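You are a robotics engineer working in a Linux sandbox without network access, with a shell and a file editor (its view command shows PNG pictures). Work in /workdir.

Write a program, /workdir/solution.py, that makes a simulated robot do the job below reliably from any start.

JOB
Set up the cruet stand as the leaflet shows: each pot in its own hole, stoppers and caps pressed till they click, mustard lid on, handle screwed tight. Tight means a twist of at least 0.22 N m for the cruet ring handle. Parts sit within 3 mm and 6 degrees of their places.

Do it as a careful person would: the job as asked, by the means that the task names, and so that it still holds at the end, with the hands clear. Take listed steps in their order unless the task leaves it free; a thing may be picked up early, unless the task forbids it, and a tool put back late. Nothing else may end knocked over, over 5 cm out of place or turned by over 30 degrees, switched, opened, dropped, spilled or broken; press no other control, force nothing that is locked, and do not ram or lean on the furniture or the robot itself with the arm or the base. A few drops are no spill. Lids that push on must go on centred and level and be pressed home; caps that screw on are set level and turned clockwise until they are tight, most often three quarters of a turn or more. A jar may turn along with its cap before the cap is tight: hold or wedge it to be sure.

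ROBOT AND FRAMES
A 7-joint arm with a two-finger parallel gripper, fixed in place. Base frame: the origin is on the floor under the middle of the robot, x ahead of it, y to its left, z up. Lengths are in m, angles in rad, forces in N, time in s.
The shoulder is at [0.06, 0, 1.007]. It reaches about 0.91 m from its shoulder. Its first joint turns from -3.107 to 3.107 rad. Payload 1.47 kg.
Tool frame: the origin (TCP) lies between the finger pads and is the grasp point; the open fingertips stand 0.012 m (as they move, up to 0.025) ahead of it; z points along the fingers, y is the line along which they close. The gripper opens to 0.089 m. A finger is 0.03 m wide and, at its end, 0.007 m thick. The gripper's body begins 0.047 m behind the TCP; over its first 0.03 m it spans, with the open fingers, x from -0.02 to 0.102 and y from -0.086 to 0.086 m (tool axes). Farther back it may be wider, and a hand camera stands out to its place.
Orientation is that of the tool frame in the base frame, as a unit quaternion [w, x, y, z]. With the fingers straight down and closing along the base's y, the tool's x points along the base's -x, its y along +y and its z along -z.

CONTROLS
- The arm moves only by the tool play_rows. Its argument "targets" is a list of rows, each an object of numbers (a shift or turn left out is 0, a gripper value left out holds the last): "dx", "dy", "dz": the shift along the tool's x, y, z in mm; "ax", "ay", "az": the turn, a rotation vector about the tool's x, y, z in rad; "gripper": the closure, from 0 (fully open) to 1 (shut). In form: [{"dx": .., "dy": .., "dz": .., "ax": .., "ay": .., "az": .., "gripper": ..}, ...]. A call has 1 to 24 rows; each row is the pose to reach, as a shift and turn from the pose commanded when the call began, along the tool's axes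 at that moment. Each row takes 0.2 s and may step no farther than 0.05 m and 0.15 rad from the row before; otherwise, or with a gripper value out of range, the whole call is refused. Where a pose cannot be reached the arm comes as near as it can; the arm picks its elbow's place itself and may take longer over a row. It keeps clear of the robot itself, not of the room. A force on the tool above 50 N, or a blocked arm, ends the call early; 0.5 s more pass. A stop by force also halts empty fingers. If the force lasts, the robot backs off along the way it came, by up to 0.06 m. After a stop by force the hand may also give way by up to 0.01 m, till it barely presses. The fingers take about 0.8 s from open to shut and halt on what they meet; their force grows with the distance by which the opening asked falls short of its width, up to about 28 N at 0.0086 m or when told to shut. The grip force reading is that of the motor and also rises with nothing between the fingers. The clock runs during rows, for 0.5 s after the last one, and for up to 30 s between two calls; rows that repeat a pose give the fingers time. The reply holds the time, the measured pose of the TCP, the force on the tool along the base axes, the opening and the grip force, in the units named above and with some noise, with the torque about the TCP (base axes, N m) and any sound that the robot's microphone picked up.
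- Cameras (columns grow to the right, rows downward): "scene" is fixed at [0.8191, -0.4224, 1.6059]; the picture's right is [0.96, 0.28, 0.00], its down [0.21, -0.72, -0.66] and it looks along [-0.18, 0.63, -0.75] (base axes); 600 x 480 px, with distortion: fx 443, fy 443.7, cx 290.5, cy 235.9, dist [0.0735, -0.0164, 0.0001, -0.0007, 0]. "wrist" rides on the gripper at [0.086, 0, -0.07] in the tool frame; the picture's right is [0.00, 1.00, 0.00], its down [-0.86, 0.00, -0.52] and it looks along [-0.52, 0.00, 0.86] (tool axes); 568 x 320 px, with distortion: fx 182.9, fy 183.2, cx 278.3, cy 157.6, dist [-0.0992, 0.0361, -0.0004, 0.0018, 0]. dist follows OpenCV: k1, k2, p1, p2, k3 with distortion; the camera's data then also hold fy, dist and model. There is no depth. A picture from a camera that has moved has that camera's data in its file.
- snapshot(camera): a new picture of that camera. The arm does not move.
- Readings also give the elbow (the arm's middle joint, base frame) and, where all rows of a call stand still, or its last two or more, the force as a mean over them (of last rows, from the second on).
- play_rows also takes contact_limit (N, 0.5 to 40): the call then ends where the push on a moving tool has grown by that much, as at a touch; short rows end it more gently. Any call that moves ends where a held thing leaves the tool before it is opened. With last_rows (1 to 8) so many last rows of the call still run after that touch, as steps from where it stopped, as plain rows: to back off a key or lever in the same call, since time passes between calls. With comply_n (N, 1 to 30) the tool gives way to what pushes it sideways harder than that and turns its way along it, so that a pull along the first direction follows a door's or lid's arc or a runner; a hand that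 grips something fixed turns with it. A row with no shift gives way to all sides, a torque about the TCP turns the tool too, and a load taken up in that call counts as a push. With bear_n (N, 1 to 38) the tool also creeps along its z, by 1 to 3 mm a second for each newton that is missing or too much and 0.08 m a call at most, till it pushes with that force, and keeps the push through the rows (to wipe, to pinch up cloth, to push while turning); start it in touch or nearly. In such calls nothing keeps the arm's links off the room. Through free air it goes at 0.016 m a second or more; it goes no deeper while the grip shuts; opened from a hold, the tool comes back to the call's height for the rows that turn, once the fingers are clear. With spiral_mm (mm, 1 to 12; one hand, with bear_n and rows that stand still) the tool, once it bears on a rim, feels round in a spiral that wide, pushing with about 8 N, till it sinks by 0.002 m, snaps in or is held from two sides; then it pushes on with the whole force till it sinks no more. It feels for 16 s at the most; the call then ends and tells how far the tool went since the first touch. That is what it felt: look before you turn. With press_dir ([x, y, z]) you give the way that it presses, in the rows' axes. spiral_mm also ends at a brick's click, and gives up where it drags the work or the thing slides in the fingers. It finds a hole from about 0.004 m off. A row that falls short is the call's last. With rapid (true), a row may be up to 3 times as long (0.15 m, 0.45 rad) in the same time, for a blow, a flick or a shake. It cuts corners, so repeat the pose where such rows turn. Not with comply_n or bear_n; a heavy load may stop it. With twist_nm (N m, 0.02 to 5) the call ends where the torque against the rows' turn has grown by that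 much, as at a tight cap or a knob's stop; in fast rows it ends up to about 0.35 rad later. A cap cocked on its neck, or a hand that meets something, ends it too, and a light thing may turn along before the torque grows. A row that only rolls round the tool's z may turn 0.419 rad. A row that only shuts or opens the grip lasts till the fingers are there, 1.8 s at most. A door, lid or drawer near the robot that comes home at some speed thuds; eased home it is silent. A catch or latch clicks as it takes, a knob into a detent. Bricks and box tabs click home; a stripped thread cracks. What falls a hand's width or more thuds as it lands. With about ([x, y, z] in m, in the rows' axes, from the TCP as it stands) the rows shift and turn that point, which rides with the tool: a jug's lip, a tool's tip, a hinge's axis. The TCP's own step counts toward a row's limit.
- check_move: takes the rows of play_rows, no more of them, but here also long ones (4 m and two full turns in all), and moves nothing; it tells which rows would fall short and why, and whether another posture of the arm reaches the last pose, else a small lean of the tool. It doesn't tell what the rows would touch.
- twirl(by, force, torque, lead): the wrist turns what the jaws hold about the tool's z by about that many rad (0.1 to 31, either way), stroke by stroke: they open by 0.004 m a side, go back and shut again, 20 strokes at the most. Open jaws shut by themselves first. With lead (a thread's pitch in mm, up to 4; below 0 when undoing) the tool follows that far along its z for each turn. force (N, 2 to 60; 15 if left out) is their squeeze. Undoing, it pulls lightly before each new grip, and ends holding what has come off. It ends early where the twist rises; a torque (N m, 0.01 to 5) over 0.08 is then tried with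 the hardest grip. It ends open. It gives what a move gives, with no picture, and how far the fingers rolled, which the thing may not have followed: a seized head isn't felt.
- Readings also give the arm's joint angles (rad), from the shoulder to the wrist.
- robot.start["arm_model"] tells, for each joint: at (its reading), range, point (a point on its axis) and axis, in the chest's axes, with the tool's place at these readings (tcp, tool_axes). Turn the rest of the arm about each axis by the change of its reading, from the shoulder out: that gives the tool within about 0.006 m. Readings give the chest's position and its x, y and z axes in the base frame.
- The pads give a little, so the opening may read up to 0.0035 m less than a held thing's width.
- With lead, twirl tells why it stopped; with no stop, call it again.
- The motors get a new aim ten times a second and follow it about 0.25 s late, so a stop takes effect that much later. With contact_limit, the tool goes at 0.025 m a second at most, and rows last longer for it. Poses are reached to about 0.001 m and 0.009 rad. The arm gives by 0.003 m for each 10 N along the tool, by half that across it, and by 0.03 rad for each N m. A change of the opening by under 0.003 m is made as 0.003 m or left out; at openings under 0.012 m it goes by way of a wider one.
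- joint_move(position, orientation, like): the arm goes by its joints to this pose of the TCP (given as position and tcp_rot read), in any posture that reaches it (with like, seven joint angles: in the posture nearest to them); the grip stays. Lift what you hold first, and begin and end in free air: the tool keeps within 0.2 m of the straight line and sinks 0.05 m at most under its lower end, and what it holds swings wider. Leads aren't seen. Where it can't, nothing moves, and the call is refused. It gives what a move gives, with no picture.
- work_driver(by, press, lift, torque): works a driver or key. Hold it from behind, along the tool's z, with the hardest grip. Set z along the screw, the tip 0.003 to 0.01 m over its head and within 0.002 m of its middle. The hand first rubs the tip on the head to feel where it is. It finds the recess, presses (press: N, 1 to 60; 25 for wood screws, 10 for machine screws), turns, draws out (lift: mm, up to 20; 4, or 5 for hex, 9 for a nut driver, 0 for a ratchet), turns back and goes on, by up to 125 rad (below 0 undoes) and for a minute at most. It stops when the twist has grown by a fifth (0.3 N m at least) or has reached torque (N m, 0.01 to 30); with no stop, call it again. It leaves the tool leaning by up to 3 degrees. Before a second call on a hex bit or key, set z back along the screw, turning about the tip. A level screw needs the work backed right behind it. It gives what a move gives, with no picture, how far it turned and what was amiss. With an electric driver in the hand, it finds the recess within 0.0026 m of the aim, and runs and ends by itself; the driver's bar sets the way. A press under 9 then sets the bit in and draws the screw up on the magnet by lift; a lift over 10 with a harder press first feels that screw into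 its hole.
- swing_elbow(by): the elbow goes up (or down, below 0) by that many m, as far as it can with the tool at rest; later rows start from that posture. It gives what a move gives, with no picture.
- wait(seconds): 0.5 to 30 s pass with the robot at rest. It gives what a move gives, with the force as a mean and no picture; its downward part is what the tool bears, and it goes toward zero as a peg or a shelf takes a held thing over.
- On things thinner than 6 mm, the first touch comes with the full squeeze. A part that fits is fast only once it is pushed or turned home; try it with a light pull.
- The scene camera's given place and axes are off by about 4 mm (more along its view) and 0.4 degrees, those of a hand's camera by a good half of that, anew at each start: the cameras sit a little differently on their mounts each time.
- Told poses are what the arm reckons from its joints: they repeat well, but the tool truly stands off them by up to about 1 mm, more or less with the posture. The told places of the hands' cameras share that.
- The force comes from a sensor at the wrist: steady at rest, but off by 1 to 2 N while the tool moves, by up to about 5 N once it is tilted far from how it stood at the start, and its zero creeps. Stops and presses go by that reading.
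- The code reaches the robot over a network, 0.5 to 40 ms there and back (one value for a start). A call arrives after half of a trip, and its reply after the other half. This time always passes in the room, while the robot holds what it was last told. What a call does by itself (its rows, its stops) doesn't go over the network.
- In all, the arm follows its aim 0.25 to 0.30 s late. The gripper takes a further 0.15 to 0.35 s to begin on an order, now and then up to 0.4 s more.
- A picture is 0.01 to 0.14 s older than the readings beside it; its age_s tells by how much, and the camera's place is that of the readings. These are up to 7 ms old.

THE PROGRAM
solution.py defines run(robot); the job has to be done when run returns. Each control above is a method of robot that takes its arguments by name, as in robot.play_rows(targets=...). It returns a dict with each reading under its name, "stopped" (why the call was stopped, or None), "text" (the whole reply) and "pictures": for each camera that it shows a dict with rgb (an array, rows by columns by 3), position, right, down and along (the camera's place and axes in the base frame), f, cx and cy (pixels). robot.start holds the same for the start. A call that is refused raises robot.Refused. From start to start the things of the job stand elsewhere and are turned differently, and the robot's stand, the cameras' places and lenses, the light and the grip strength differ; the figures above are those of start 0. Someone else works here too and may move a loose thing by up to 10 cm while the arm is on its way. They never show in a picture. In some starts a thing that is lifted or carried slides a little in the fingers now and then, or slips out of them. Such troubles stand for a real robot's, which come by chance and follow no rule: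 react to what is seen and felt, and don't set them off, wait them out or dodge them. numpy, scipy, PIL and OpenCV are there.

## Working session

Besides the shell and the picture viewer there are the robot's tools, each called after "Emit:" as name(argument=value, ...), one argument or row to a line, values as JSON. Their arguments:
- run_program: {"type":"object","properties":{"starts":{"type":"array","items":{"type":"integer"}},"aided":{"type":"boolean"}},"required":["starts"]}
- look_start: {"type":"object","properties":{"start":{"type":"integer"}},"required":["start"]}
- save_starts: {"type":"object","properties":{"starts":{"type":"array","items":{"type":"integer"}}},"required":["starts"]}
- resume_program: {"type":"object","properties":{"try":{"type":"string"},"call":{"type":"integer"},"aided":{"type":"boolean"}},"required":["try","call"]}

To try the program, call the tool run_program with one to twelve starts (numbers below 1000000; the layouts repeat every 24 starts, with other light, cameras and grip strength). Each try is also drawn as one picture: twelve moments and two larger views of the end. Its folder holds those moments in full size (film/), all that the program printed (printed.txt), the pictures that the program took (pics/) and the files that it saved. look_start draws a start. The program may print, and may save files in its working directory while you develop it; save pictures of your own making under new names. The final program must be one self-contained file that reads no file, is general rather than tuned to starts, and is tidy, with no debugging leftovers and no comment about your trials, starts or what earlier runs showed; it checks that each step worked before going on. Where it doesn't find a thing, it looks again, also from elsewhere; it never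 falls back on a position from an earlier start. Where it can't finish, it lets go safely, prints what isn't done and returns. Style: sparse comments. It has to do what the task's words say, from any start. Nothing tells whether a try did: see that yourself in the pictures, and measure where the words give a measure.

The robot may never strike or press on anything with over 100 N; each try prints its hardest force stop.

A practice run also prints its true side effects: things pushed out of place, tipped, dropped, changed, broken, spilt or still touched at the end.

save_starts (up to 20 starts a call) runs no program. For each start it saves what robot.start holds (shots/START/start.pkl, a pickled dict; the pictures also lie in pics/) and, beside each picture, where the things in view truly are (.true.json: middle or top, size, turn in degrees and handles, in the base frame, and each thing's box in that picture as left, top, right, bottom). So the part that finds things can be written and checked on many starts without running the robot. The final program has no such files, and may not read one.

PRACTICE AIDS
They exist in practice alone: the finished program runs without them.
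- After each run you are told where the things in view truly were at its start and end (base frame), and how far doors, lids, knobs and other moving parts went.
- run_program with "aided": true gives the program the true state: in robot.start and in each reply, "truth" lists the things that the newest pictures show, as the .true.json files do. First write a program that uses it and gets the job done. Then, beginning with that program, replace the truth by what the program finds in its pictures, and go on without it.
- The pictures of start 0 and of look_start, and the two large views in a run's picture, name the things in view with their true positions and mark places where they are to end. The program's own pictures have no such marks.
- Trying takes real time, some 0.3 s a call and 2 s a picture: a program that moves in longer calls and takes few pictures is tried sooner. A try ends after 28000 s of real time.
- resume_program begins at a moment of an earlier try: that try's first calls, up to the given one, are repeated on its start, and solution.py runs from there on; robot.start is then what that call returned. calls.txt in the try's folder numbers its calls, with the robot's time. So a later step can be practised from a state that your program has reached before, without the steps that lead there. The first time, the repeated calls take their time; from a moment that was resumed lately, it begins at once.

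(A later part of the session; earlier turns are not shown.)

```bash
cd /workdir/dev; wc -l p*.py; cat p8_job.py
```

```text
  152 p1_base.py
  171 p2_shapes.py
  234 p3_arm.py
  126 p4_view.py
  293 p5_fit.py
  266 p6_eyes.py
  255 p7_plan.py
  402 p8_job.py
 1899 total
from p7_plan import *  # DEV


# ---------------------------------------------------------------- the job

@dataclass
class Step:
    kind: str
    host: str
    seat: tuple  # in mm on the host
    entry: float  # how far above the seat the part may first touch
    press: float = 0.0  # how far above the seat it may stay till it is pressed or screwed down
    part: Thing = None
    tight: bool = False

    def __str__(self):
        return f'the {self.kind} on the {self.host}'


def leaflet_steps():
    def pots(*kinds):
        return [Step(kind, 'gallery', (*SEATS[kind][:2], -28), 0.034) for kind in kinds]

    return [Step('sleeve', 'foot', (0, 0, 22), 0.076), Step('gallery', 'foot', (0, 0, 50), 0.048),
            *pots('mustard', 'pepper', 'salt'), Step('lid', 'mustard', (0, 0, 47), 0.007, 0.002),
            *[Step('cap', host, (0, 0, 56), 0.008, 0.006) for host in ('pepper', 'salt')], *pots('vinegar', 'oil'),
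            *[Step('stopper', host, (0, 0, 103), 0.011, 0.004) for host in ('vinegar', 'oil')],
            Step('handle', 'gallery', (0, 0, 30), 0.018, 0.008)]


MISHAPS = (Trouble, ValueError, IndexError)  # the last two come of pictures that show too little to fit
TIGHT = 0.42  # N m, well above what is asked and well below what the thread bears
FARTHEST = 0.678  # from the shoulder, where the hand can still stand upright over the ring


def fingertip_grips(kind):
    """Poses with the shut fingertips just over the part's top."""
    lean = np.arange(-30, 31, 10) * DEG
    R = rot(np.outer(np.pi - lean, [0, 1, 0]))
    touch = np.c_[-0.015 * np.sign(lean), 0 * lean, np.full(len(lean), tip_depth(0))]
    return Grips(frame(R, touch - R[:, :, 2] * (KINDS[kind].height + 0.006)), np.abs(lean), 0.0)


class Job:
    def __init__(self, robot):
        self.things, self.steps = [], leaflet_steps()
        self.arm = Arm(robot, self.things)
        self.eyes, self.planner = Eyes(self.arm), Planner(self.arm)
        self.origin = None  # where the held part was taken from

    def run(self):
        self.persist(self.eyes.survey, 3)
        self.clear_foot()
        for _ in range(3):
            for step in self.left():
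                log('=========', step)  # DEV
                self.persist(lambda: self.complete(step), 8)
            self.persist(self.inspect, 3)
            if not self.left():
                return self.withdraw()
        raise Trouble('the parts do not stay on the stand')

    def left(self):
        return [step for step in self.steps if not (step.part and step.part.placed)]

    def inspect(self):
        """Looks the whole stand over; a part that is missing has to be put on again."""
        views = self.eyes.examine_stand(3)
        for step in self.steps:
            seen = [presence(view, step.part, self.eyes.others(step.part)) for view in views]
            log('  inspect', step.kind, np.round(seen, 2).tolist())  # DEV
            if max((share for visible, share in seen if visible > 0.3), default=1) < 0.25:
                step.part.placed = step.tight = False

    def persist(self, action, attempts):
        for left in reversed(range(attempts)):
            try:
                return action()
            except MISHAPS as trouble:
                log('TROUBLE', trouble, log_trace(trouble))  # DEV
                self.get_clear()
                if not left:
                    raise

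    def get_clear(self):
        """Lets go of whatever is not being carried, and lifts the hand."""
        with contextlib.suppress(Trouble):
            if not self.arm.held and self.arm.squeezing:
                self.arm.grip(self.arm.width + 0.012)
            if self.arm.T[2, 3] < TABLE + 0.25:
                self.arm.nudge(UP * 0.05, contact_limit=15)

    def withdraw(self):
        if self.arm.held:
            self.set_down()
        if self.things:
            self.eyes.glance(self.eyes.stand.middle, 0.42)

    def host(self, step):
        return self.eyes.named(step.host)[0]

    def seat(self, step):
        return self.host(step).T @ frame(p=np.multiply(step.seat, MM))

    def seats(self, step):
        return self.seat(step)[None] if step.kind == 'gallery' else self.seat(step) @ TURNS

    def choose(self, step):
        loose = [thing for thing in self.eyes.named(step.kind) if not thing.placed]
        if not loose:
            loose = [self.eyes.search(step.kind, self.eyes.stand.middle, self.things)]
            self.things += loose
        return loose[0]

    def complete(self, step):
        """Works on the step till a look shows that it is done."""
        part = step.part = step.part if step.part in self.things else self.choose(step)
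        for _ in range(7):
            if self.arm.held:
                self.set_down()
            self.bring_in_reach()
            views = self.eyes.examine(part, seat=self.seat(step)[:3, 3])
            if not self.eyes.notice(views, part):
                continue
            if norm(part.T[:3, 3] - self.seat(step)[:3, 3]) < 0.03 and self.eyes.follow_stand(views) > 5 * MM:
                self.eyes.examine_stand()
                continue
            off, tilt = part.T[:3, 3] - self.seat(step)[:3, 3], angle_between(part.axis, UP)
            tilt = min(tilt, np.pi - tilt) if part.kind == 'sleeve' else tilt
            off += (part.middle - UP * KINDS[part.kind].height / 2 - part.T[:3, 3]) * (part.kind == 'sleeve')
            log('  off seat', off / MM, 'tilt %.0f' % (tilt / DEG))  # DEV
            home = norm(off * [0.7, 0.7, 1]) < 3 * MM and tilt < 6 * DEG
            if home and (step.tight or not step.press):
                part.T, part.placed = standing(part, 1, self.seat(step)[2, 3]).T, True
                log_things(self.eyes, 'done')  # DEV
                return
            if step.press and norm(off[:2]) < 4 * MM and off[2] < step.press + 3 * MM and tilt < 15 * DEG:
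                step.tight = self.screw(part) if part.kind == 'handle' else self.press(step)
            elif self.in_the_way(step):
                self.move_aside(self.in_the_way(step)[0])
            else:
                self.move(step, views)
        raise Trouble(f'{step} does not stay in place')

    def loose(self, step):
        return [thing for thing in self.things if thing.kind in PARTS and not thing.placed and thing is not step.part]

    def in_the_way(self, step):
        path = np.vstack([Thing(step.kind, shifted(self.seat(step), UP * height)).skin(600)
                          for height in np.linspace(0, step.entry + 0.02, 6)])
        return [thing for thing in self.loose(step) if thing.distance(path).min() < 3 * MM]

    def clear_foot(self):
        """Takes away what leans on the foot, before the gallery covers it."""
        for thing in self.loose(self.steps[0]):
            if self.eyes.stand.distance(thing.skin(300)).min() < 6 * MM:
                with contextlib.suppress(*MISHAPS):
                    self.persist(lambda: self.move_aside(thing), 2)

    def move_aside(self, thing):
        if self.arm.held:
            self.set_down()
        views = self.eyes.examine(thing)
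        plan = self.planner.aside(thing)
        if not plan:
            raise Trouble(f'the {thing.kind} cannot be taken out of the way')
        self.pick(thing, plan[0], views)
        self.set_down(plan[1])

    def move(self, step, views):
        part, seats, step.tight = step.part, self.seats(step), False
        plan = self.planner.plan(part, seats, step.entry + 0.04, 2 if step.press else 1)
        if not plan:
            near = [thing for thing in self.loose(step) if thing.distance(part.middle) < 0.07]
            if not near:
                raise Trouble(f'the {part.kind} cannot be gripped where it is')
            return self.move_aside(min(near, key=lambda thing: thing.distance(part.middle)))
        self.pick(part, plan[0], views)
        if plan[1] is seats:
            self.insert(step)
        else:
            self.set_down(plan[1])

    def hover(self, way):
        arm = self.arm
        if way.opening < arm.width:
            arm.grip(way.opening)
        T = shifted(way.T, way.away * HOVER)
        arm.travel(T, arm.chain.inverse(T[None], way.q)[0][0])
        if way.opening > arm.width + 2 * MM:
            arm.grip(way.opening)

    def grasp(self, part, way, views):
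        arm, before = self.arm, part.T
        log_way('grasp', way)  # DEV
        self.hover(way)
        self.eyes.confirm(part, views)
        part.T = part.T @ inv(before) @ way.pose
        T = part.T @ inv(way.hold)
        try:
            arm.line(shifted(T, way.away * 0.6 * HOVER))
            arm.line(shifted(T, way.away * 2 * MM), 0.005, contact_limit=5)
            if norm((arm.T - T)[:3, 3]) > 5 * MM:
                raise Trouble(f'the hand met something at the {part.kind}')
            arm.reach(T, contact_limit=5)
            arm.grip(0)
            if abs(arm.width + MM - way.width) > 3.5 * MM:
                raise Trouble(f'the fingers missed the {part.kind}')
        except Trouble:
            arm.grip(way.opening)
            arm.line(shifted(T, way.away * HOVER))
            raise

    def pick(self, part, way, views):
        arm = self.arm
        self.grasp(part, way, views)
        hold = inv(arm.T) @ part.T
        hold[:3, :3] = swing(hold[:3, 2], hold[:3, 2] * [1, 0, 1]) @ hold[:3, :3]
        hold[1, 3] = 0
        if part.kind == 'gallery':
            hold[:3, :3] = swing(way.hold[:3, 2], hold[:3, 2]) @ way.hold[:3, :3]
        arm.held, arm.hold, arm.taken, self.origin = part, hold, hold, arm.T @ hold
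        log_held(self.eyes)  # DEV
        arm.nudge(UP * 0.05, step=0.012)
        self.eyes.look()

    def carry(self, way, rise):
        T = shifted(way.T, UP * rise)
        self.arm.travel(T, self.arm.chain.inverse(T[None], way.q)[0][0])

    def release(self, way):
        arm = self.arm
        arm.held = None
        arm.grip(way.opening)
        arm.nudge(way.away * HOVER, step=0.012)

    def set_down(self, poses=None):
        """Puts the held part on the table, in one of the poses if it can be."""
        arm, part = self.arm, self.arm.held
        spots = [*self.planner.rests(part), *self.planner.rests(part, (180,))]
        options = [] if poses is None else [(poses, np.array([0, 2, 4, 6, 9]) * MM)]
        options += [(poses, [drop * MM]) for drop in (0, 3, 7, 15) for spot in spots for poses in spot]
        options.append((self.origin[None], np.array([0, 3, 7, 15]) * MM))
        way = next(filter(None, itertools.starmap(self.planner.placing, options)), None)
        if not way:
            raise Trouble(f'there is no place to put the {part.kind} down')
        log_way('set down', way)  # DEV
        self.carry(way, 0.05)
        arm.reach(shifted(way.T, UP * 0.012), 2 * MM)
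        arm.line(shifted(way.T, -UP * MM), 0.002, contact_limit=3)
        self.release(way)

    def aim(self, step, way, views):
        """The tool's pose with the part in its seat, by a new look at both; none if they are not as planned."""
        views.append(self.eyes.look())
        host = self.host(step)
        if self.eyes.follow_stand(views) > 5 * MM:
            self.arm.nudge(UP * 0.04)
            self.eyes.examine_stand()
            return None
        if host.kind in TURNED and len(views) == 1:  # from lower down the held part hides it
            before = host.T  # DEV
            refine(host, views, self.eyes.others(host), SNUG)
            log('  host moved', (host.T - before)[:3, 3] / MM, log_error(host))  # DEV
        seat = self.seat(step)
        T = (seat if step.kind == 'gallery' else frame(way.pose[:3, :3], seat[:3, 3])) @ inv(self.arm.hold)
        change = norm((T - way.T)[:3, 3] * [1, 1, 0.5]) + 0.05 * norm(rotvec((inv(way.T) @ T)[:3, :3]))
        return T if change < 5 * MM else None

    def insert(self, step):
        arm = self.arm
        for _ in range(4):
            way = self.planner.placing(self.seats(step), (0, 2.5 * MM), step.entry + 0.04, 2 if step.press else 1)
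            if not way:
                break
            log_way('insert', way)  # DEV
            self.carry(way, step.entry + 0.04)
            views = []
            for above in (0.008, 0.003):
                T = self.aim(step, way, views)
                if T is None:
                    break
                arm.reach(shifted(T, UP * (step.entry + above)), 0.5 * MM, contact_limit=6)
            else:
                if self.lower(step, T):
                    return self.release(way)
                arm.line(shifted(T, UP * (step.entry + 0.04)), 0.01)
        raise Trouble(f'{step} does not go in')

    def lower(self, step, T):
        """Lowers the held part into its seat, feeling for the way if it stops short."""
        arm = self.arm
        log_held(self.eyes)  # DEV
        zero = arm.force
        for force, feel in ((5, 0), (10, 0), (5, 4), (5, 6)):
            if feel:
                if norm((arm.T - T)[:2, 3]) > MM:
                    arm.nudge(UP * 2 * MM)
                    arm.line(shifted(T, UP * (left + MM)), contact_limit=3)
                arm.call('play_rows', targets=[{}] * 3, bear_n=8, spiral_mm=feel, press_dir=(-UP @ arm.T[:3, :3]).tolist())
            arm.ease(zero)
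            arm.nudge(UP * (T[2, 3] - arm.T[2, 3] - 2 * MM), step=0.003, contact_limit=force, comply_n=2.5)
            left = arm.T[2, 3] - T[2, 3]
            log('  lowered', force, feel, 'left', (arm.T - T)[:3, 3] / MM, arm.force - zero)  # DEV
            if left < (step.press + 1.5 * MM if step.press else 6 * MM):
                break
        else:
            return False
        if step.kind == 'lid':
            step.tight = arm.push(15, zero, max(left, 0) + 3 * MM) or arm.T[2, 3] < T[2, 3] + 1.5 * MM
        elif step.kind in ('cap', 'stopper'):
            step.tight = arm.push(30, zero, max(left, 0) + 3 * MM)
        arm.ease(zero)
        return True

    def press(self, step):
        """Presses the part home with the shut fingertips."""
        arm, part = self.arm, step.part
        top = standing(part, 1, part.middle[2] - KINDS[part.kind].height / 2)
        ways = cheapest(Stance(arm, part, fingertip_grips(part.kind), top.T @ TURNS, 0.02))[1]
        if not ways:
            raise Trouble(f'{step} cannot be reached to press it')
        log_way('press', ways[0])  # DEV
        arm.grip(0)
        self.carry(ways[0], 0.03)
        self.eyes.confirm(part, [])
        arm.reach(ways[0].T)
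        zero = arm.force
        arm.nudge(-UP * 0.012, step=0.002, contact_limit=4)
        home = arm.push(45, zero, step.press + 3 * MM) or (arm.force - zero)[2] > 30
        arm.ease(zero)
        arm.nudge(UP * 0.04)
        return home

    def screw(self, handle):
        """Turns the ring, half a turn at a time, till it is tight."""
        arm = self.arm
        T = frame(tool_rot(heading(handle.T[:3, 0])), handle.at(0.11))
        (q,), _ = arm.chain.postures(T[None])
        windows = np.array([0, -0.6, 0.6, -1.2, 1.2])[:, None] + np.linspace(-np.pi / 2, np.pi / 2, 13)
        postures = np.c_[np.tile(q[:6], (windows.size, 1)), windows.ravel()]
        links, tools = arm.chain.balls(postures)
        gaps = clearance(np.concatenate([moved(tools, hand_balls(0.075)), links], 1), self.eyes.others(handle), 0.015)
        first, *_, last = windows[gaps.reshape(windows.shape).min(1).argmax()]
        q[6] = first + (q[6] - first) % np.pi
        T = arm.chain.forward(q[None])[0][0]
        self.grasp(handle, Way(T, inv(T) @ handle.T, 2 * RING_WIRE, 0.04, UP, q), [])
        zero, turned, gently, firm = arm.twist(), 0.0, 0, 0
        while firm < 2 and turned < 14 * np.pi:
            if arm.q[6] > last + (0.4 if gently else -0.1):
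                arm.grip(0.075)
                arm.roll(-np.pi, 0.39)
                arm.grip(0)
            before = arm.q[6]
            if gently:
                arm.roll(0.04, 0.02)
                twist = arm.twist() - zero
                firm, gently = firm + (twist > TIGHT), gently - (twist < 0.12)
                log('  twist %.2f' % twist)  # DEV
            elif arm.roll(last - before, 0.2, twist_nm=0.15)['stopped']:
                gently = 8
            turned += arm.q[6] - before
        log('  turned %.2f' % (turned / 2 / np.pi))  # DEV
        arm.grip(0.04)
        arm.nudge(UP * 0.05)
        return firm >= 2

    def bring_in_reach(self):
        """Slides the stand nearer if the ring could not be turned where it stands."""
        arm, stand = self.arm, self.eyes.stand
        if norm((stand.middle - arm.chain.shoulder)[:2]) < FARTHEST:
            return
        views = self.eyes.examine_stand()
        foot, loose = self.eyes.named('foot')[0], [thing for thing in self.things if not thing.placed]
        length, way = grid(np.arange(0.005, 0.13, 0.005), np.arange(-60, 61, 15) * DEG)
        shifts = length[:, None] * level(heading(arm.chain.shoulder - stand.middle) + way)
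        shifts = shifts[norm((stand.middle + shifts - arm.chain.shoulder)[:, :2]) < FARTHEST - 0.008][:40]
        path = foot.skin(1500) + shifts[:, None, None] * np.array([0.4, 0.7, 1])[:, None, None]
        gaps = clearance(as_balls(path), loose, 0.006, 0).min(1)
        ways = cheapest(self.planner.stances(stand, stand.T[None], 0.01)[0])[1]
        if not len(shifts) or gaps.max() < MM or not ways:
            return
        self.grasp(stand, ways[0], views)
        before = arm.T
        arm.nudge(shifts[gaps.argmax()], step=0.005, contact_limit=25)
        self.eyes.move_stand(shifted(stand.T, (arm.T - before)[:3, 3] * [1, 1, 0]))
        self.release(ways[0])
        self.eyes.examine_stand()


def run(robot):
    job = Job(robot)
    dev_start(job)  # DEV
    try:
        job.run()
        print('The cruet stand is set up.')
    except MISHAPS as trouble:
        with contextlib.suppress(*MISHAPS):
            job.withdraw()
        print(f'Stopped because {trouble}. Not done: {", ".join(map(str, job.left())) or "the last check"}.')
    finally:  # DEV
        dev_end(job)  # DEV
```

```bash
cd /workdir/dev; cat p3_arm.py
```

```text
from p2_shapes import *  # DEV


# ---------------------------------------------------------------- the arm

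class Chain:
    """The arm's kinematics, for many postures at once."""

    def __init__(self, start):
        model, chest = start['arm_model'], np.array(start['chest position'])
        self.zero = np.array(model['at'])
        self.low, self.high = np.array(model['range']).T + [[0.12], [-0.12]]
        self.low[3], self.high[3] = 0.62, 2.75  # short of a straight and of a folded elbow
        self.points, self.axes = np.array(model['point']) + chest, unit(np.array(model['axis']))
        self.tool = frame(np.array(model['tool_axes']).T, np.array(model['tcp']) + chest)
        self.cross, self.shoulder = np.cross(np.eye(3), self.axes[:, None]), self.points[1]

    def forward(self, q):
        R, t = np.eye(3), np.zeros((len(q), 3))
        points, axes = np.empty((2, len(q), 7, 3))
        for i, K in enumerate(self.cross):
            points[:, i], axes[:, i] = R @ self.points[i] + t, R @ self.axes[i]
            turn = (q[:, i] - self.zero[i])[:, None, None]
            R = R @ (np.eye(3) + np.sin(turn) * K + (1 - np.cos(turn)) * (K @ K))
            t = points[:, i] - R @ self.points[i]
        return frame(R, t) @ self.tool, points, axes

    def inverse(self, T, q, rounds=12, settle=0.0):
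        """Postures near q for the tool poses T, and which are reached; settle draws the elbow upright."""
        q = np.array(np.broadcast_to(q, (len(T), 7)))
        for k in range(rounds):
            now, points, axes = self.forward(q)
            error = np.hstack([T[:, :3, 3] - now[:, :3, 3], 0.3 * rotvec((T @ inv(now))[:, :3, :3])])
            J = np.concatenate([np.cross(axes, now[:, None, :3, 3] - points), 0.3 * axes], 2)
            Jt = J.transpose(0, 2, 1)
            wish = -settle * (k < rounds - 4) * q * [0, 0, 1, 0, 0.15, 0, 0]
            rest = error[..., None] - Jt @ wish[..., None]
            step = wish + (J @ np.linalg.solve(Jt @ J + 2e-4 * np.eye(6), rest))[..., 0]
            q += step / np.maximum(1, np.abs(step).max(1, keepdims=True) / 0.6)
            q[:, :6] = np.clip(q[:, :6], self.low[:6], self.high[:6])
        if settle:
            q[:, 6] = (q[:, 6] + np.pi) % (2 * np.pi) - np.pi
        return q, (norm(error) < 0.7 * MM) & (np.abs(q[:, 6]) < self.high[6]) & (off_axis(T[:, :3, 3]) > BODY)

    def postures(self, T):
        bearing = heading(T[:, :3, 3] - 0.25 * T[:, :3, 2] - self.shoulder)
        q = np.tile([0, 0.3, 0, 1.7, 0, 1.1, 0], (len(T), 1))
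        q[:, 0] = bearing
        x = (inv(self.forward(q)[0]) @ T)[:, :3, :3]
        q[:, 6] = np.arctan2(x[:, 1, 0] - x[:, 0, 1], x[:, 0, 0] + x[:, 1, 1])
        return self.inverse(T, q, 20, 0.4)

    def balls(self, q):
        """The wrist and the forearm as balls, and the tool's pose."""
        T, points, axes = self.forward(q)
        wrist, forearm = points[:, 5:6], axes[:, 4:5]
        back = forearm * np.sign(((points[:, 3:4] - wrist) * forearm).sum(-1, keepdims=True))
        p = np.concatenate([wrist + axes[:, 5:6] * np.array([[-0.04], [0.04]]),
                            wrist + back * np.arange(0.05, 0.36, 0.05)[:, None]], 1)
        return as_balls(p, 0.062), T


class Slipped(Trouble):
    """The held part has left the fingers."""


class Refused(Trouble):
    """The robot did not take a call."""


class Arm:
    """Moves the robot, clear of the things that are known."""

    def __init__(self, robot, things):
        self.robot, self.things, self.chain = robot, things, Chain(robot.start)
        self.floor, self.squeezing = TABLE, False
        self.held = self.hold = self.taken = None  # the part in the fingers, its pose there, and that pose when taken
        self.take(robot.start)

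    def take(self, reply):
        w, x, y, z = reply['tcp_rot']
        self.T = frame(Rotation.from_quat([x, y, z, w]).as_matrix(), reply['position'])
        self.q, self.width = np.array(reply['joint angles']), reply['gripper_width']
        self.force = np.array(reply.get('mean force', reply['ft_force']))
        if self.held:
            self.held.T = self.T @ self.hold

    def call(self, name, **args):
        try:
            reply = getattr(self.robot, name)(**args)
        except self.robot.Refused as why:
            log('   REFUSED', name, why)  # DEV
            raise Refused(f'{name} was refused: {why}') from None
        self.take(reply)
        log_reply(name, args, reply)  # DEV
        if self.held and 'left the tool' in (reply['stopped'] or ''):
            part, self.held = self.held, None
            part.T = shifted(part.T, UP * (TABLE + KINDS[part.kind].radius - part.middle[2]))
            raise Slipped(f'the {part.kind} slipped out')
        return reply

    def grip(self, width):
        self.squeezing = width == 0
        return self.call('play_rows', targets=[{'gripper': float(np.clip(1 - width / OPEN, 0, 1))}])

    def line(self, T, step=0.03, **options):
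        """A straight move; the reply tells whether it was stopped."""
        while True:
            D = inv(self.T) @ T
            way = np.r_[D[:3, 3] / MM, rotvec(D[:3, :3])]
            count = int(np.ceil(max(norm(D[:3, 3]) / step, norm(way[3:]) / 0.12, 1)))
            rows = [dict(zip(('dx', 'dy', 'dz', 'ax', 'ay', 'az'), (way * (i + 1) / count).tolist()))
                    for i in range(min(count, 24))]
            before = self.T
            reply = self.call('play_rows', targets=rows, **options)
            if count <= 24 or reply['stopped'] or norm((self.T - before)[:3, 3]) < step:
                return reply

    def reach(self, T, within=0.6 * MM, **options):
        """A straight move through free air that has to arrive."""
        for _ in range(3):
            stopped = self.line(T, **options)['stopped']
            off = inv(self.T) @ T
            miss = norm(off[:3, 3]) + 0.08 * norm(rotvec(off[:3, :3]))
            if stopped or miss < within:
                break
        if miss > within + 3 * MM:
            raise Trouble(f'the hand did not get there ({stopped or "out of reach"})')

    def nudge(self, by, **options):
        return self.line(shifted(self.T, by), **options)

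    def roll(self, angle, step, **options):
        count = min(int(np.ceil(abs(angle) / step)), 24)
        return self.call('play_rows', targets=[{'az': angle * (i + 1) / count} for i in range(count)], **options)

    def twist(self):
        return np.mean([self.call('wait', seconds=0.5)['moment'][2] for _ in range(3)])

    def sag(self):
        """The way in which to push so that the tool, as the arm gives, goes straight down."""
        return -UP - 0.25 * unit((self.T[:3, 3] - self.chain.shoulder) * [1, 1, 0])

    def push(self, force, zero, depth):
        """Presses down till something clicks, or the force or the depth is reached; tells whether it clicked."""
        lowest = self.T[2, 3] - depth
        for _ in range(14):
            load = self.force - zero
            if load[2] > force or self.T[2, 3] < lowest:
                break
            down = min(0.005, 0.001 + 0.0004 * (force - load[2]))
            reply = self.nudge(self.sag() * down + load * [1, 1, 0] * 0.15 * MM, step=0.002)
            if 'snap' in reply['text'] or 'click' in reply['text']:
                return True
            if reply['stopped']:
                break
        return False

    def ease(self, zero):
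        """Backs off till the tool barely presses."""
        for _ in range(4):
            load = self.force - zero
            if load[2] < 3:
                break
            self.nudge(-self.sag() * (load[2] - 1) * 0.5 * MM + load * [1, 1, 0] * 0.15 * MM, step=0.005)

    def body(self):
        """The hand and what it holds, as balls in the tool frame."""
        parts = [hand_balls(self.width)]
        if self.held:
            parts.append(as_balls(Thing(self.held.kind, self.hold).skin(300), 2 * MM))
        return np.vstack(parts)

    def gaps(self, q, body):
        """How clear the postures are, and where they put the tool."""
        links, T = self.chain.balls(q)
        others = [thing for thing in self.things if thing is not self.held]
        return clearance(np.concatenate([moved(T, body), links], 1), others, floor=self.floor), T[:, :3, 3]

    @staticmethod
    def between(a, b, step):
        count = int(np.ceil(max(np.abs(b - a)[:6].max(), abs(b - a)[6] / 4, 1e-6) / step))
        return a + np.linspace(0, 1, count + 1)[1:, None] * (b - a)

    def route(self, goal):
        """Postures that lead to the goal, straight or over raised stations; none if there is no way."""
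        body, ends = self.body(), np.array([self.q, goal])
        end_gaps, end_points = self.gaps(ends, body)

        def free(a, b, step=0.02):
            gaps, points = self.gaps(self.between(a, b, step), body)
            need = end_gaps - 2 * MM + 0.15 * norm(points[:, None] - end_points)
            return (gaps >= np.minimum(need.min(1), 0.025)).all()

        if free(self.q, goal):
            return [goal]
        stations = []
        for q, T in zip(ends, self.chain.forward(ends)[0]):
            up, back = grid([0, 0.03, 0.07, 0.12, 0.2, 0.3], [0, 0.04, 0.12, 0.25])
            inward = unit((self.chain.shoulder - T[:3, 3]) * [1, 1, 0])
            postures, reached = self.chain.inverse(shifted(T, np.outer(up, UP) + np.outer(back, inward)), q)
            stations.append([(cost, p) for cost, p, ok in zip(up + 1.5 * back, postures, reached) if ok and free(q, p)])
        for (_, a), (_, b) in sorted(itertools.product(*stations), key=lambda pair: pair[0][0] + pair[1][0]):
            if free(a, b, 0.15) and free(a, b):
                return [a, b, goal]
        return []

    def travel(self, T, goal=None):
        """Goes by the joints to a pose in free air."""
        if goal is None:
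            (goal,), (reached,) = self.chain.postures(T[None])
            if not reached:
                raise Trouble('a pose is out of reach')
        last, stations = self.q, self.route(goal)
        if not stations:
            raise Trouble('there is no free way')
        for station in stations:
            if np.abs(station - last).max() > 3e-3:
                for q in self.between(last, station, 0.9):
                    self.swing_to(q)
            last = station

    def swing_to(self, q):
        T = self.chain.forward(q[None])[0][0]
        x, y, z, w = Rotation.from_matrix(T[:3, :3]).as_quat().tolist()
        try:
            stopped = self.call('joint_move', position=T[:3, 3].tolist(), orientation=[w, x, y, z],
                                like=q.tolist())['stopped']
        except Refused:
            for T in self.chain.forward(self.between(self.q, q, 0.25))[0]:
                self.reach(T, 10 * MM)
            return
        if stopped:
            raise Trouble(f'the arm was stopped: {stopped}')
```

```bash
cd /workdir/dev; cat p6_eyes.py
```

```text
from p5_fit import *  # DEV


# ---------------------------------------------------------------- keeping track of the things

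PARTS = ('sleeve', 'mustard', 'pepper', 'salt', 'lid', 'cap', 'cap', 'vinegar', 'oil', 'stopper', 'stopper', 'handle')
# Stations of a sweep over the table: bearing from the shoulder, reach, the camera's heading against the bearing, tilt.
SWEEP = ((85, 0.53, -90, -10), (55, 0.53, -90, -10), (25, 0.53, -90, -10), (-20, 0.53, 90, -10), (10, 0.53, 90, -10),
         (40, 0.53, 90, -10), (40, 0.5, -20, 15), (0, 0.5, 20, 15))
FIELD = (np.array([0.42, 0.25]), 0.7)  # middle and half width of the square in which things are looked for


class Eyes:
    """Keeps the things' poses up to date from the wrist camera."""

    def __init__(self, arm):
        self.arm, self.things, self.segment, self.mount = arm, arm.things, Segmenter(), np.eye(4)
        self.camera = inv(arm.T) @ camera_pose(arm.robot.start['pictures']['wrist'])

    def others(self, thing):
        return [other for other in self.things if other is not thing and other is not self.arm.held]

    def named(self, kind):
        return [thing for thing in self.things if thing.kind == kind]

    @property
    def stand(self):
        """The part of the stand that is best seen."""
        return next(thing for kind in ('gallery', 'foot') for thing in self.named(kind) if thing.placed)

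    def look(self):
        picture, held = self.arm.robot.snapshot(camera='wrist')['pictures']['wrist'], self.arm.held
        tool = camera_pose(picture) @ inv(self.camera)
        view = View(picture, self.segment(picture['rgb'][:ROWS]), tool, self.arm.width, self.mount)
        if held:
            self.check_hold(view)
            view.carried = [Thing(held.kind, tool @ self.arm.hold)]
        log_view(self, picture, view)  # DEV
        return view

    def glance(self, point, distance, earlier=(), about=None):
        """Looks at the point from a free place, and from another side than the earlier views did."""
        yaw, tilt, right, down, far = grid(np.arange(16) * 22.5 * DEG, np.array([-20, 0, 20, 40]) * DEG,
                                           [-0.45, 0, 0.45], [-0.6, -0.45] if self.arm.held else [-0.3, -0.05],
                                           [1, 1.25, 1.6])
        R, ray = tool_rot(yaw, tilt), unit(np.c_[right, down, np.ones_like(far)])
        T = frame(R, point - (R @ apply(self.camera, ray * distance * far[:, None])[..., None])[..., 0])
        back = unit((T @ self.camera)[:, :3, 3] - point)
        cost = 2.5 * (far - 1) + 0.6 * np.abs(right) + 0.4 * np.abs(tilt) + np.abs(angle_between(back, UP) - 0.6)
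        cost += 2 * hidden(point, back, distance * far, self.others(about))
        for view in earlier:
            cost += 4 * short_of(angle_between(back, view.T[:3, 3] - point), 50 * DEG) ** 2
            cost += 0.3 * R[:, :, 0] @ view.tool[:3, 0]
        q, reached = self.arm.chain.postures(T)
        cost += 0.35 * np.abs(q - self.arm.q)[:, :6].max(1) + 0.08 * np.abs(q - self.arm.q)[:, 6]
        cost[~reached | (self.arm.gaps(q, self.arm.body())[0] < 0.025)] = np.inf
        for i in np.argsort(cost)[:8]:
            if np.isfinite(cost[i]) and self.arm.route(q[i]):
                self.arm.travel(T[i], q[i])
                return self.look()
        raise Trouble('there is no place to look from')

    def glances(self, point, distance, count, about=None):
        views = []
        for _ in range(count):
            views.append(self.glance(point, distance, views, about))
        return views

    def open_wide(self):
        """Gets the empty fingers out of the camera's sight."""
        arm = self.arm
        if not arm.held and arm.width < OPEN - 0.005 and arm.gaps(arm.q[None], hand_balls(OPEN))[0] > 0.01:
            arm.grip(OPEN)

    def sweep(self, turn=0.0):
        views = []
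        self.open_wide()
        for bearing, reach, facing, tilt in SWEEP:
            bearing = (bearing + turn) * DEG
            place = self.arm.chain.shoulder * [1, 1, 0] + reach * level(bearing) + UP * (TABLE + 0.38)
            self.arm.travel(frame(tool_rot(bearing + facing * DEG, tilt * DEG), place))
            views.append(self.look())
        return views

    def survey(self):
        """Finds everything, and how the camera really sits on the hand."""
        self.arm.floor = TABLE + KINDS['leaflet'].height
        self.arm.nudge(UP * max(0.0, TABLE + 0.35 - self.arm.T[2, 3]))
        views = []
        for turn in (0, 12, -12):
            views += self.sweep(turn)
            found = self.take_stock(views)
            if {'foot', 'leaflet', 'gallery'} <= {thing.kind for thing in found}:
                break
        else:
            raise Trouble('the foot, the gallery and the leaflet are not all to be found')
        self.things[:], self.arm.floor = found, TABLE
        log_things(self, 'survey')  # DEV
        foot = self.named('foot')[0]
        foot.placed = True
        views += self.examine(foot, 4)
        shown = {thing: [view for view in views if presence(view, thing, self.others(thing))[1] > 0.5]
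                 for thing in self.things if thing.label in ('foot', 'gallery', 'board')}
        for scales in ((6, 4, 3, 2), (2, 1.5, 1.2, 1.2)):
            fit([Edges(thing, shown[thing], self.others(thing), leeway_of(thing.kind)) for thing in shown if shown[thing]],
                scales, self.mount)
        log('mount', self.mount[:3, 3] / MM, rotvec(self.mount[:3, :3]) / MM)  # DEV
        for thing in self.things:
            if thing.kind == 'leaflet':
                slide_to_cover(thing, views, self.others(thing))
            elif thing not in shown:
                refine(thing, views, self.others(thing), most=60)
        log_things(self, 'calibrated')  # DEV

    def take_stock(self, views):
        found, low, high = [], Votes(views, *FIELD, 0.12), Votes(views, *FIELD, 0.27)
        for kind in ('foot', 'leaflet', 'gallery'):
            found += self.find(kind, high if kind == 'leaflet' else low, found)
        boards = [[identify(kind, T, views, found)[:2] for kind in BOARDS] for T in low.spots('rack', 2)]
        if len(boards) == 2:
            pairs = (boards[0][0], boards[1][1]), (boards[0][1], boards[1][0])
            found += [board for board, _ in max(pairs, key=lambda pair: pair[0][1] + pair[1][1])]
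        for kind in PARTS:
            found += self.find(kind, low, found)
        return found

    @staticmethod
    def find(kind, votes, others, lift=None, enough=0.25):
        """The best thing of that kind in the votes' views that is not among the others, in a list."""
        spots = votes.spots(kind, 2 + 2 * (kind in PARTS), 0.016 * (kind == 'gallery') if lift is None else lift)
        twins = [other.middle for other in others if other.kind == kind]
        found = [identify(kind, T, votes.views, others)[:2] for T in spots]
        log('  find', kind, [(np.round(t.middle, 3), round(a, 2)) for t, a in found])  # DEV
        found = [(thing, agreement) for thing, agreement in found if agreement > enough
                 and all(norm(thing.middle - twin) > 1.7 * KINDS[kind].radius for twin in twins)]
        return [max(found, key=lambda pair: pair[1])[0]] if found else []

    def search(self, kind, point, others, lift=None):
        """Looks for a thing round the point, then all over the table."""
        self.open_wide()
        found = self.find(kind, Votes(self.glances(point, 0.3, 3), point, 0.25, 0.17), others, lift, 0.35)
        for turn in (6, -15):
            found = found or self.find(kind, Votes(self.sweep(turn), *FIELD, 0.17), others, lift)
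        if not found:
            raise Trouble(f'the {kind} is nowhere to be seen')
        return found[0]

    def seek(self, thing):
        """Finds a thing again that is not where it was."""
        log('SEEK', thing.kind)  # DEV
        if thing is not self.stand:
            thing.T = self.search(thing.kind, thing.middle, self.others(thing)).T
            return
        loose = [other for other in self.others(thing) if not other.placed]
        T = self.search(thing.kind, thing.middle, loose, thing.T[2, 3] - TABLE).T
        turns = T @ turn_z(np.array([0, np.pi]))
        T = turns[(turns[:, :3, 0] @ thing.T[:3, 0]).argmax()] if thing.kind == 'gallery' else T
        self.move_stand(frame(rot(UP * heading(T[:3, 0])), [*T[:2, 3], thing.T[2, 3]]))

    def move_stand(self, T):
        change = T @ inv(self.stand.T)
        for thing in self.things:
            if thing.placed:
                thing.T = change @ thing.T

    def follow_stand(self, views):
        """Fits the stand anew; gives how far it has moved, which is infinite if it is not there."""
        stand, others = self.stand, self.others(self.stand)
        still = refine(Thing(stand.kind, stand.T), views, others, STILL)
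        free = refine(Thing(stand.kind, stand.T), views, others, FLAT, (8, 5, 3, 2, 1.5, 1.2, 1.2))
        agreement = Patch(free, views[-1:], others).agreement
        now = free if agreement(free) > agreement(still) + 0.04 else still
        shift = norm(now.skin(20) - stand.skin(20)).max()
        log('  stand %s %.2f %.2f shift %.1f' % (stand.kind, agreement(still), agreement(free), shift / MM), log_error(now))  # DEV
        if agreement(now) < 0.6:
            return np.inf
        self.move_stand(now.T)
        return shift

    def examine_stand(self, count=2):
        for _ in range(5):
            views = self.glances(self.stand.middle, 0.24, count, self.stand)
            shift = self.follow_stand(views)
            if shift < 5 * MM:
                return views
            if shift == np.inf:
                self.seek(self.stand)
        raise Trouble('the stand cannot be made out')

    def examine(self, thing, count=2, seat=None):
        """Fixes a thing's pose from close by, and gives the views; looks for it if it is not there."""
        views, tried, missed, bound = [], [], 0, KINDS[thing.kind].bound
        for _ in range(count + 9):
            view = self.glance(thing.middle, 0.125 + bound, tried[-4:], thing)
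            tried.append(view)
            if presence(view, thing, self.others(thing))[1] < (0.6 if bound > 0.1 else 0.2):
                missed += 1
                if missed % 2 == 0:
                    self.seek(thing)
                    views = []
                continue
            views.append(view)
            if len(views) < 2:
                continue
            found, agreement, lead = identify(thing.kind, thing.T, views, self.others(thing), seat)
            shared, either = Patch(found, views, self.others(thing)).overlaps(found).T
            each, thing.T = shared / (either + 3), found.T
            log('  examine %s %.2f lead %.2f' % (thing.kind, agreement, lead), each.round(2), log_error(thing))  # DEV
            if each.min() < 0.6 * each.max() or agreement < 0.45:
                del views[each.argmin()]
            elif len(views) >= count and (lead > 0.04 or len(views) >= 4):
                return views
        raise Trouble(f'the {thing.kind} cannot be made out')

    def notice(self, views, subject):
        """Updates the neighbours from the views; tells whether all of them are still there."""
        gone = []
        for thing in self.others(subject):
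            if thing.label in ('board', 'leaflet') or thing.placed and thing is not self.stand:
                continue
            near = [view for view in views if norm(thing.middle - view.T[:3, 3]) < 0.38]
            seen = [(view, *presence(view, thing, self.others(thing))) for view in near]
            seen = [(view, share) for view, visible, share in seen if visible > (0.25 if thing.placed else 0.7)]
            if seen and max(share for _, share in seen) < (0.5 if thing.placed else 0.12):
                gone.append(thing)
            elif len(seen) > 1 and thing.kind in PARTS and norm(thing.middle - subject.middle) < 0.16:
                found, agreement, _ = identify(thing.kind, thing.T, [view for view, _ in seen], self.others(thing))
                if agreement > 0.5:
                    thing.T = found.T
        for thing in gone:
            try:
                self.seek(thing)
            except Trouble:
                if thing.placed:
                    raise
                self.things.remove(thing)  # it is looked for again when its turn comes
        return not gone

    def confirm(self, thing, views):
        """Looks once more before the fingers go round the thing."""
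        view, others = self.look(), self.others(thing)
        if presence(view, thing, others)[0] < 0.4:
            return
        now = refine(Thing(thing.kind, thing.T), [view], others, LEVEL * [1, 1, 1, 1, 1, 0.01], (8, 5, 3, 2, 1.5))
        before, after = map(Patch(now, [view], others).agreement, (thing, now))
        log('  confirm %.2f %.2f shift %.1f' % (before, after, norm(now.middle - thing.middle) / MM))  # DEV
        if max(before, after) < 0.35 or norm(now.middle - thing.middle) > 3.5 * MM and after > before + 0.15:
            raise Trouble(f'the {thing.kind} is not where it was')
        refine(thing, views + [view], others, LEVEL if abs(thing.axis[2]) > 0.9999 else FREE)
        log('  confirmed', log_error(thing))  # DEV

    def check_hold(self, view):
        """Corrects the pose of the held part in the fingers, where it may have slid down."""
        arm, (_, closing, ahead) = self.arm, view.tool[:3, :3].T
        down = unit(closing * closing[2] - UP + 1e-3 * ahead)
        axes, taken = np.c_[np.cross(closing, down), closing, down], Thing(arm.held.kind, view.tool @ arm.taken)
        firm = refine(Thing(taken.kind, taken.T), [view], [], np.array([3e-4, 1e-4, 3e-4, 0.002, 0.01, 0.002]), axes=axes)
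        slid = refine(Thing(taken.kind, taken.T), [view], [], np.array([1e-4, 1e-4, 0.004, 0.002, 0.004, 0.002]),
                      (10, 6, 4, 3, 2, 1.5), axes=axes)
        agreement = Patch(firm, [view], [], 45).agreement
        log_hold(self, view, firm, slid, (agreement(firm), agreement(slid)))  # DEV
        if 3 * MM < norm(slid.middle - taken.middle) < 0.012 and agreement(slid) > max(agreement(taken) + 0.03, 0.65):
            arm.hold = arm.taken = inv(view.tool) @ slid.T
        elif norm(firm.middle - taken.middle) < 2 * MM and agreement(firm) > 0.65:
            arm.hold = inv(view.tool) @ firm.T
        arm.held.T = arm.T @ arm.hold
```

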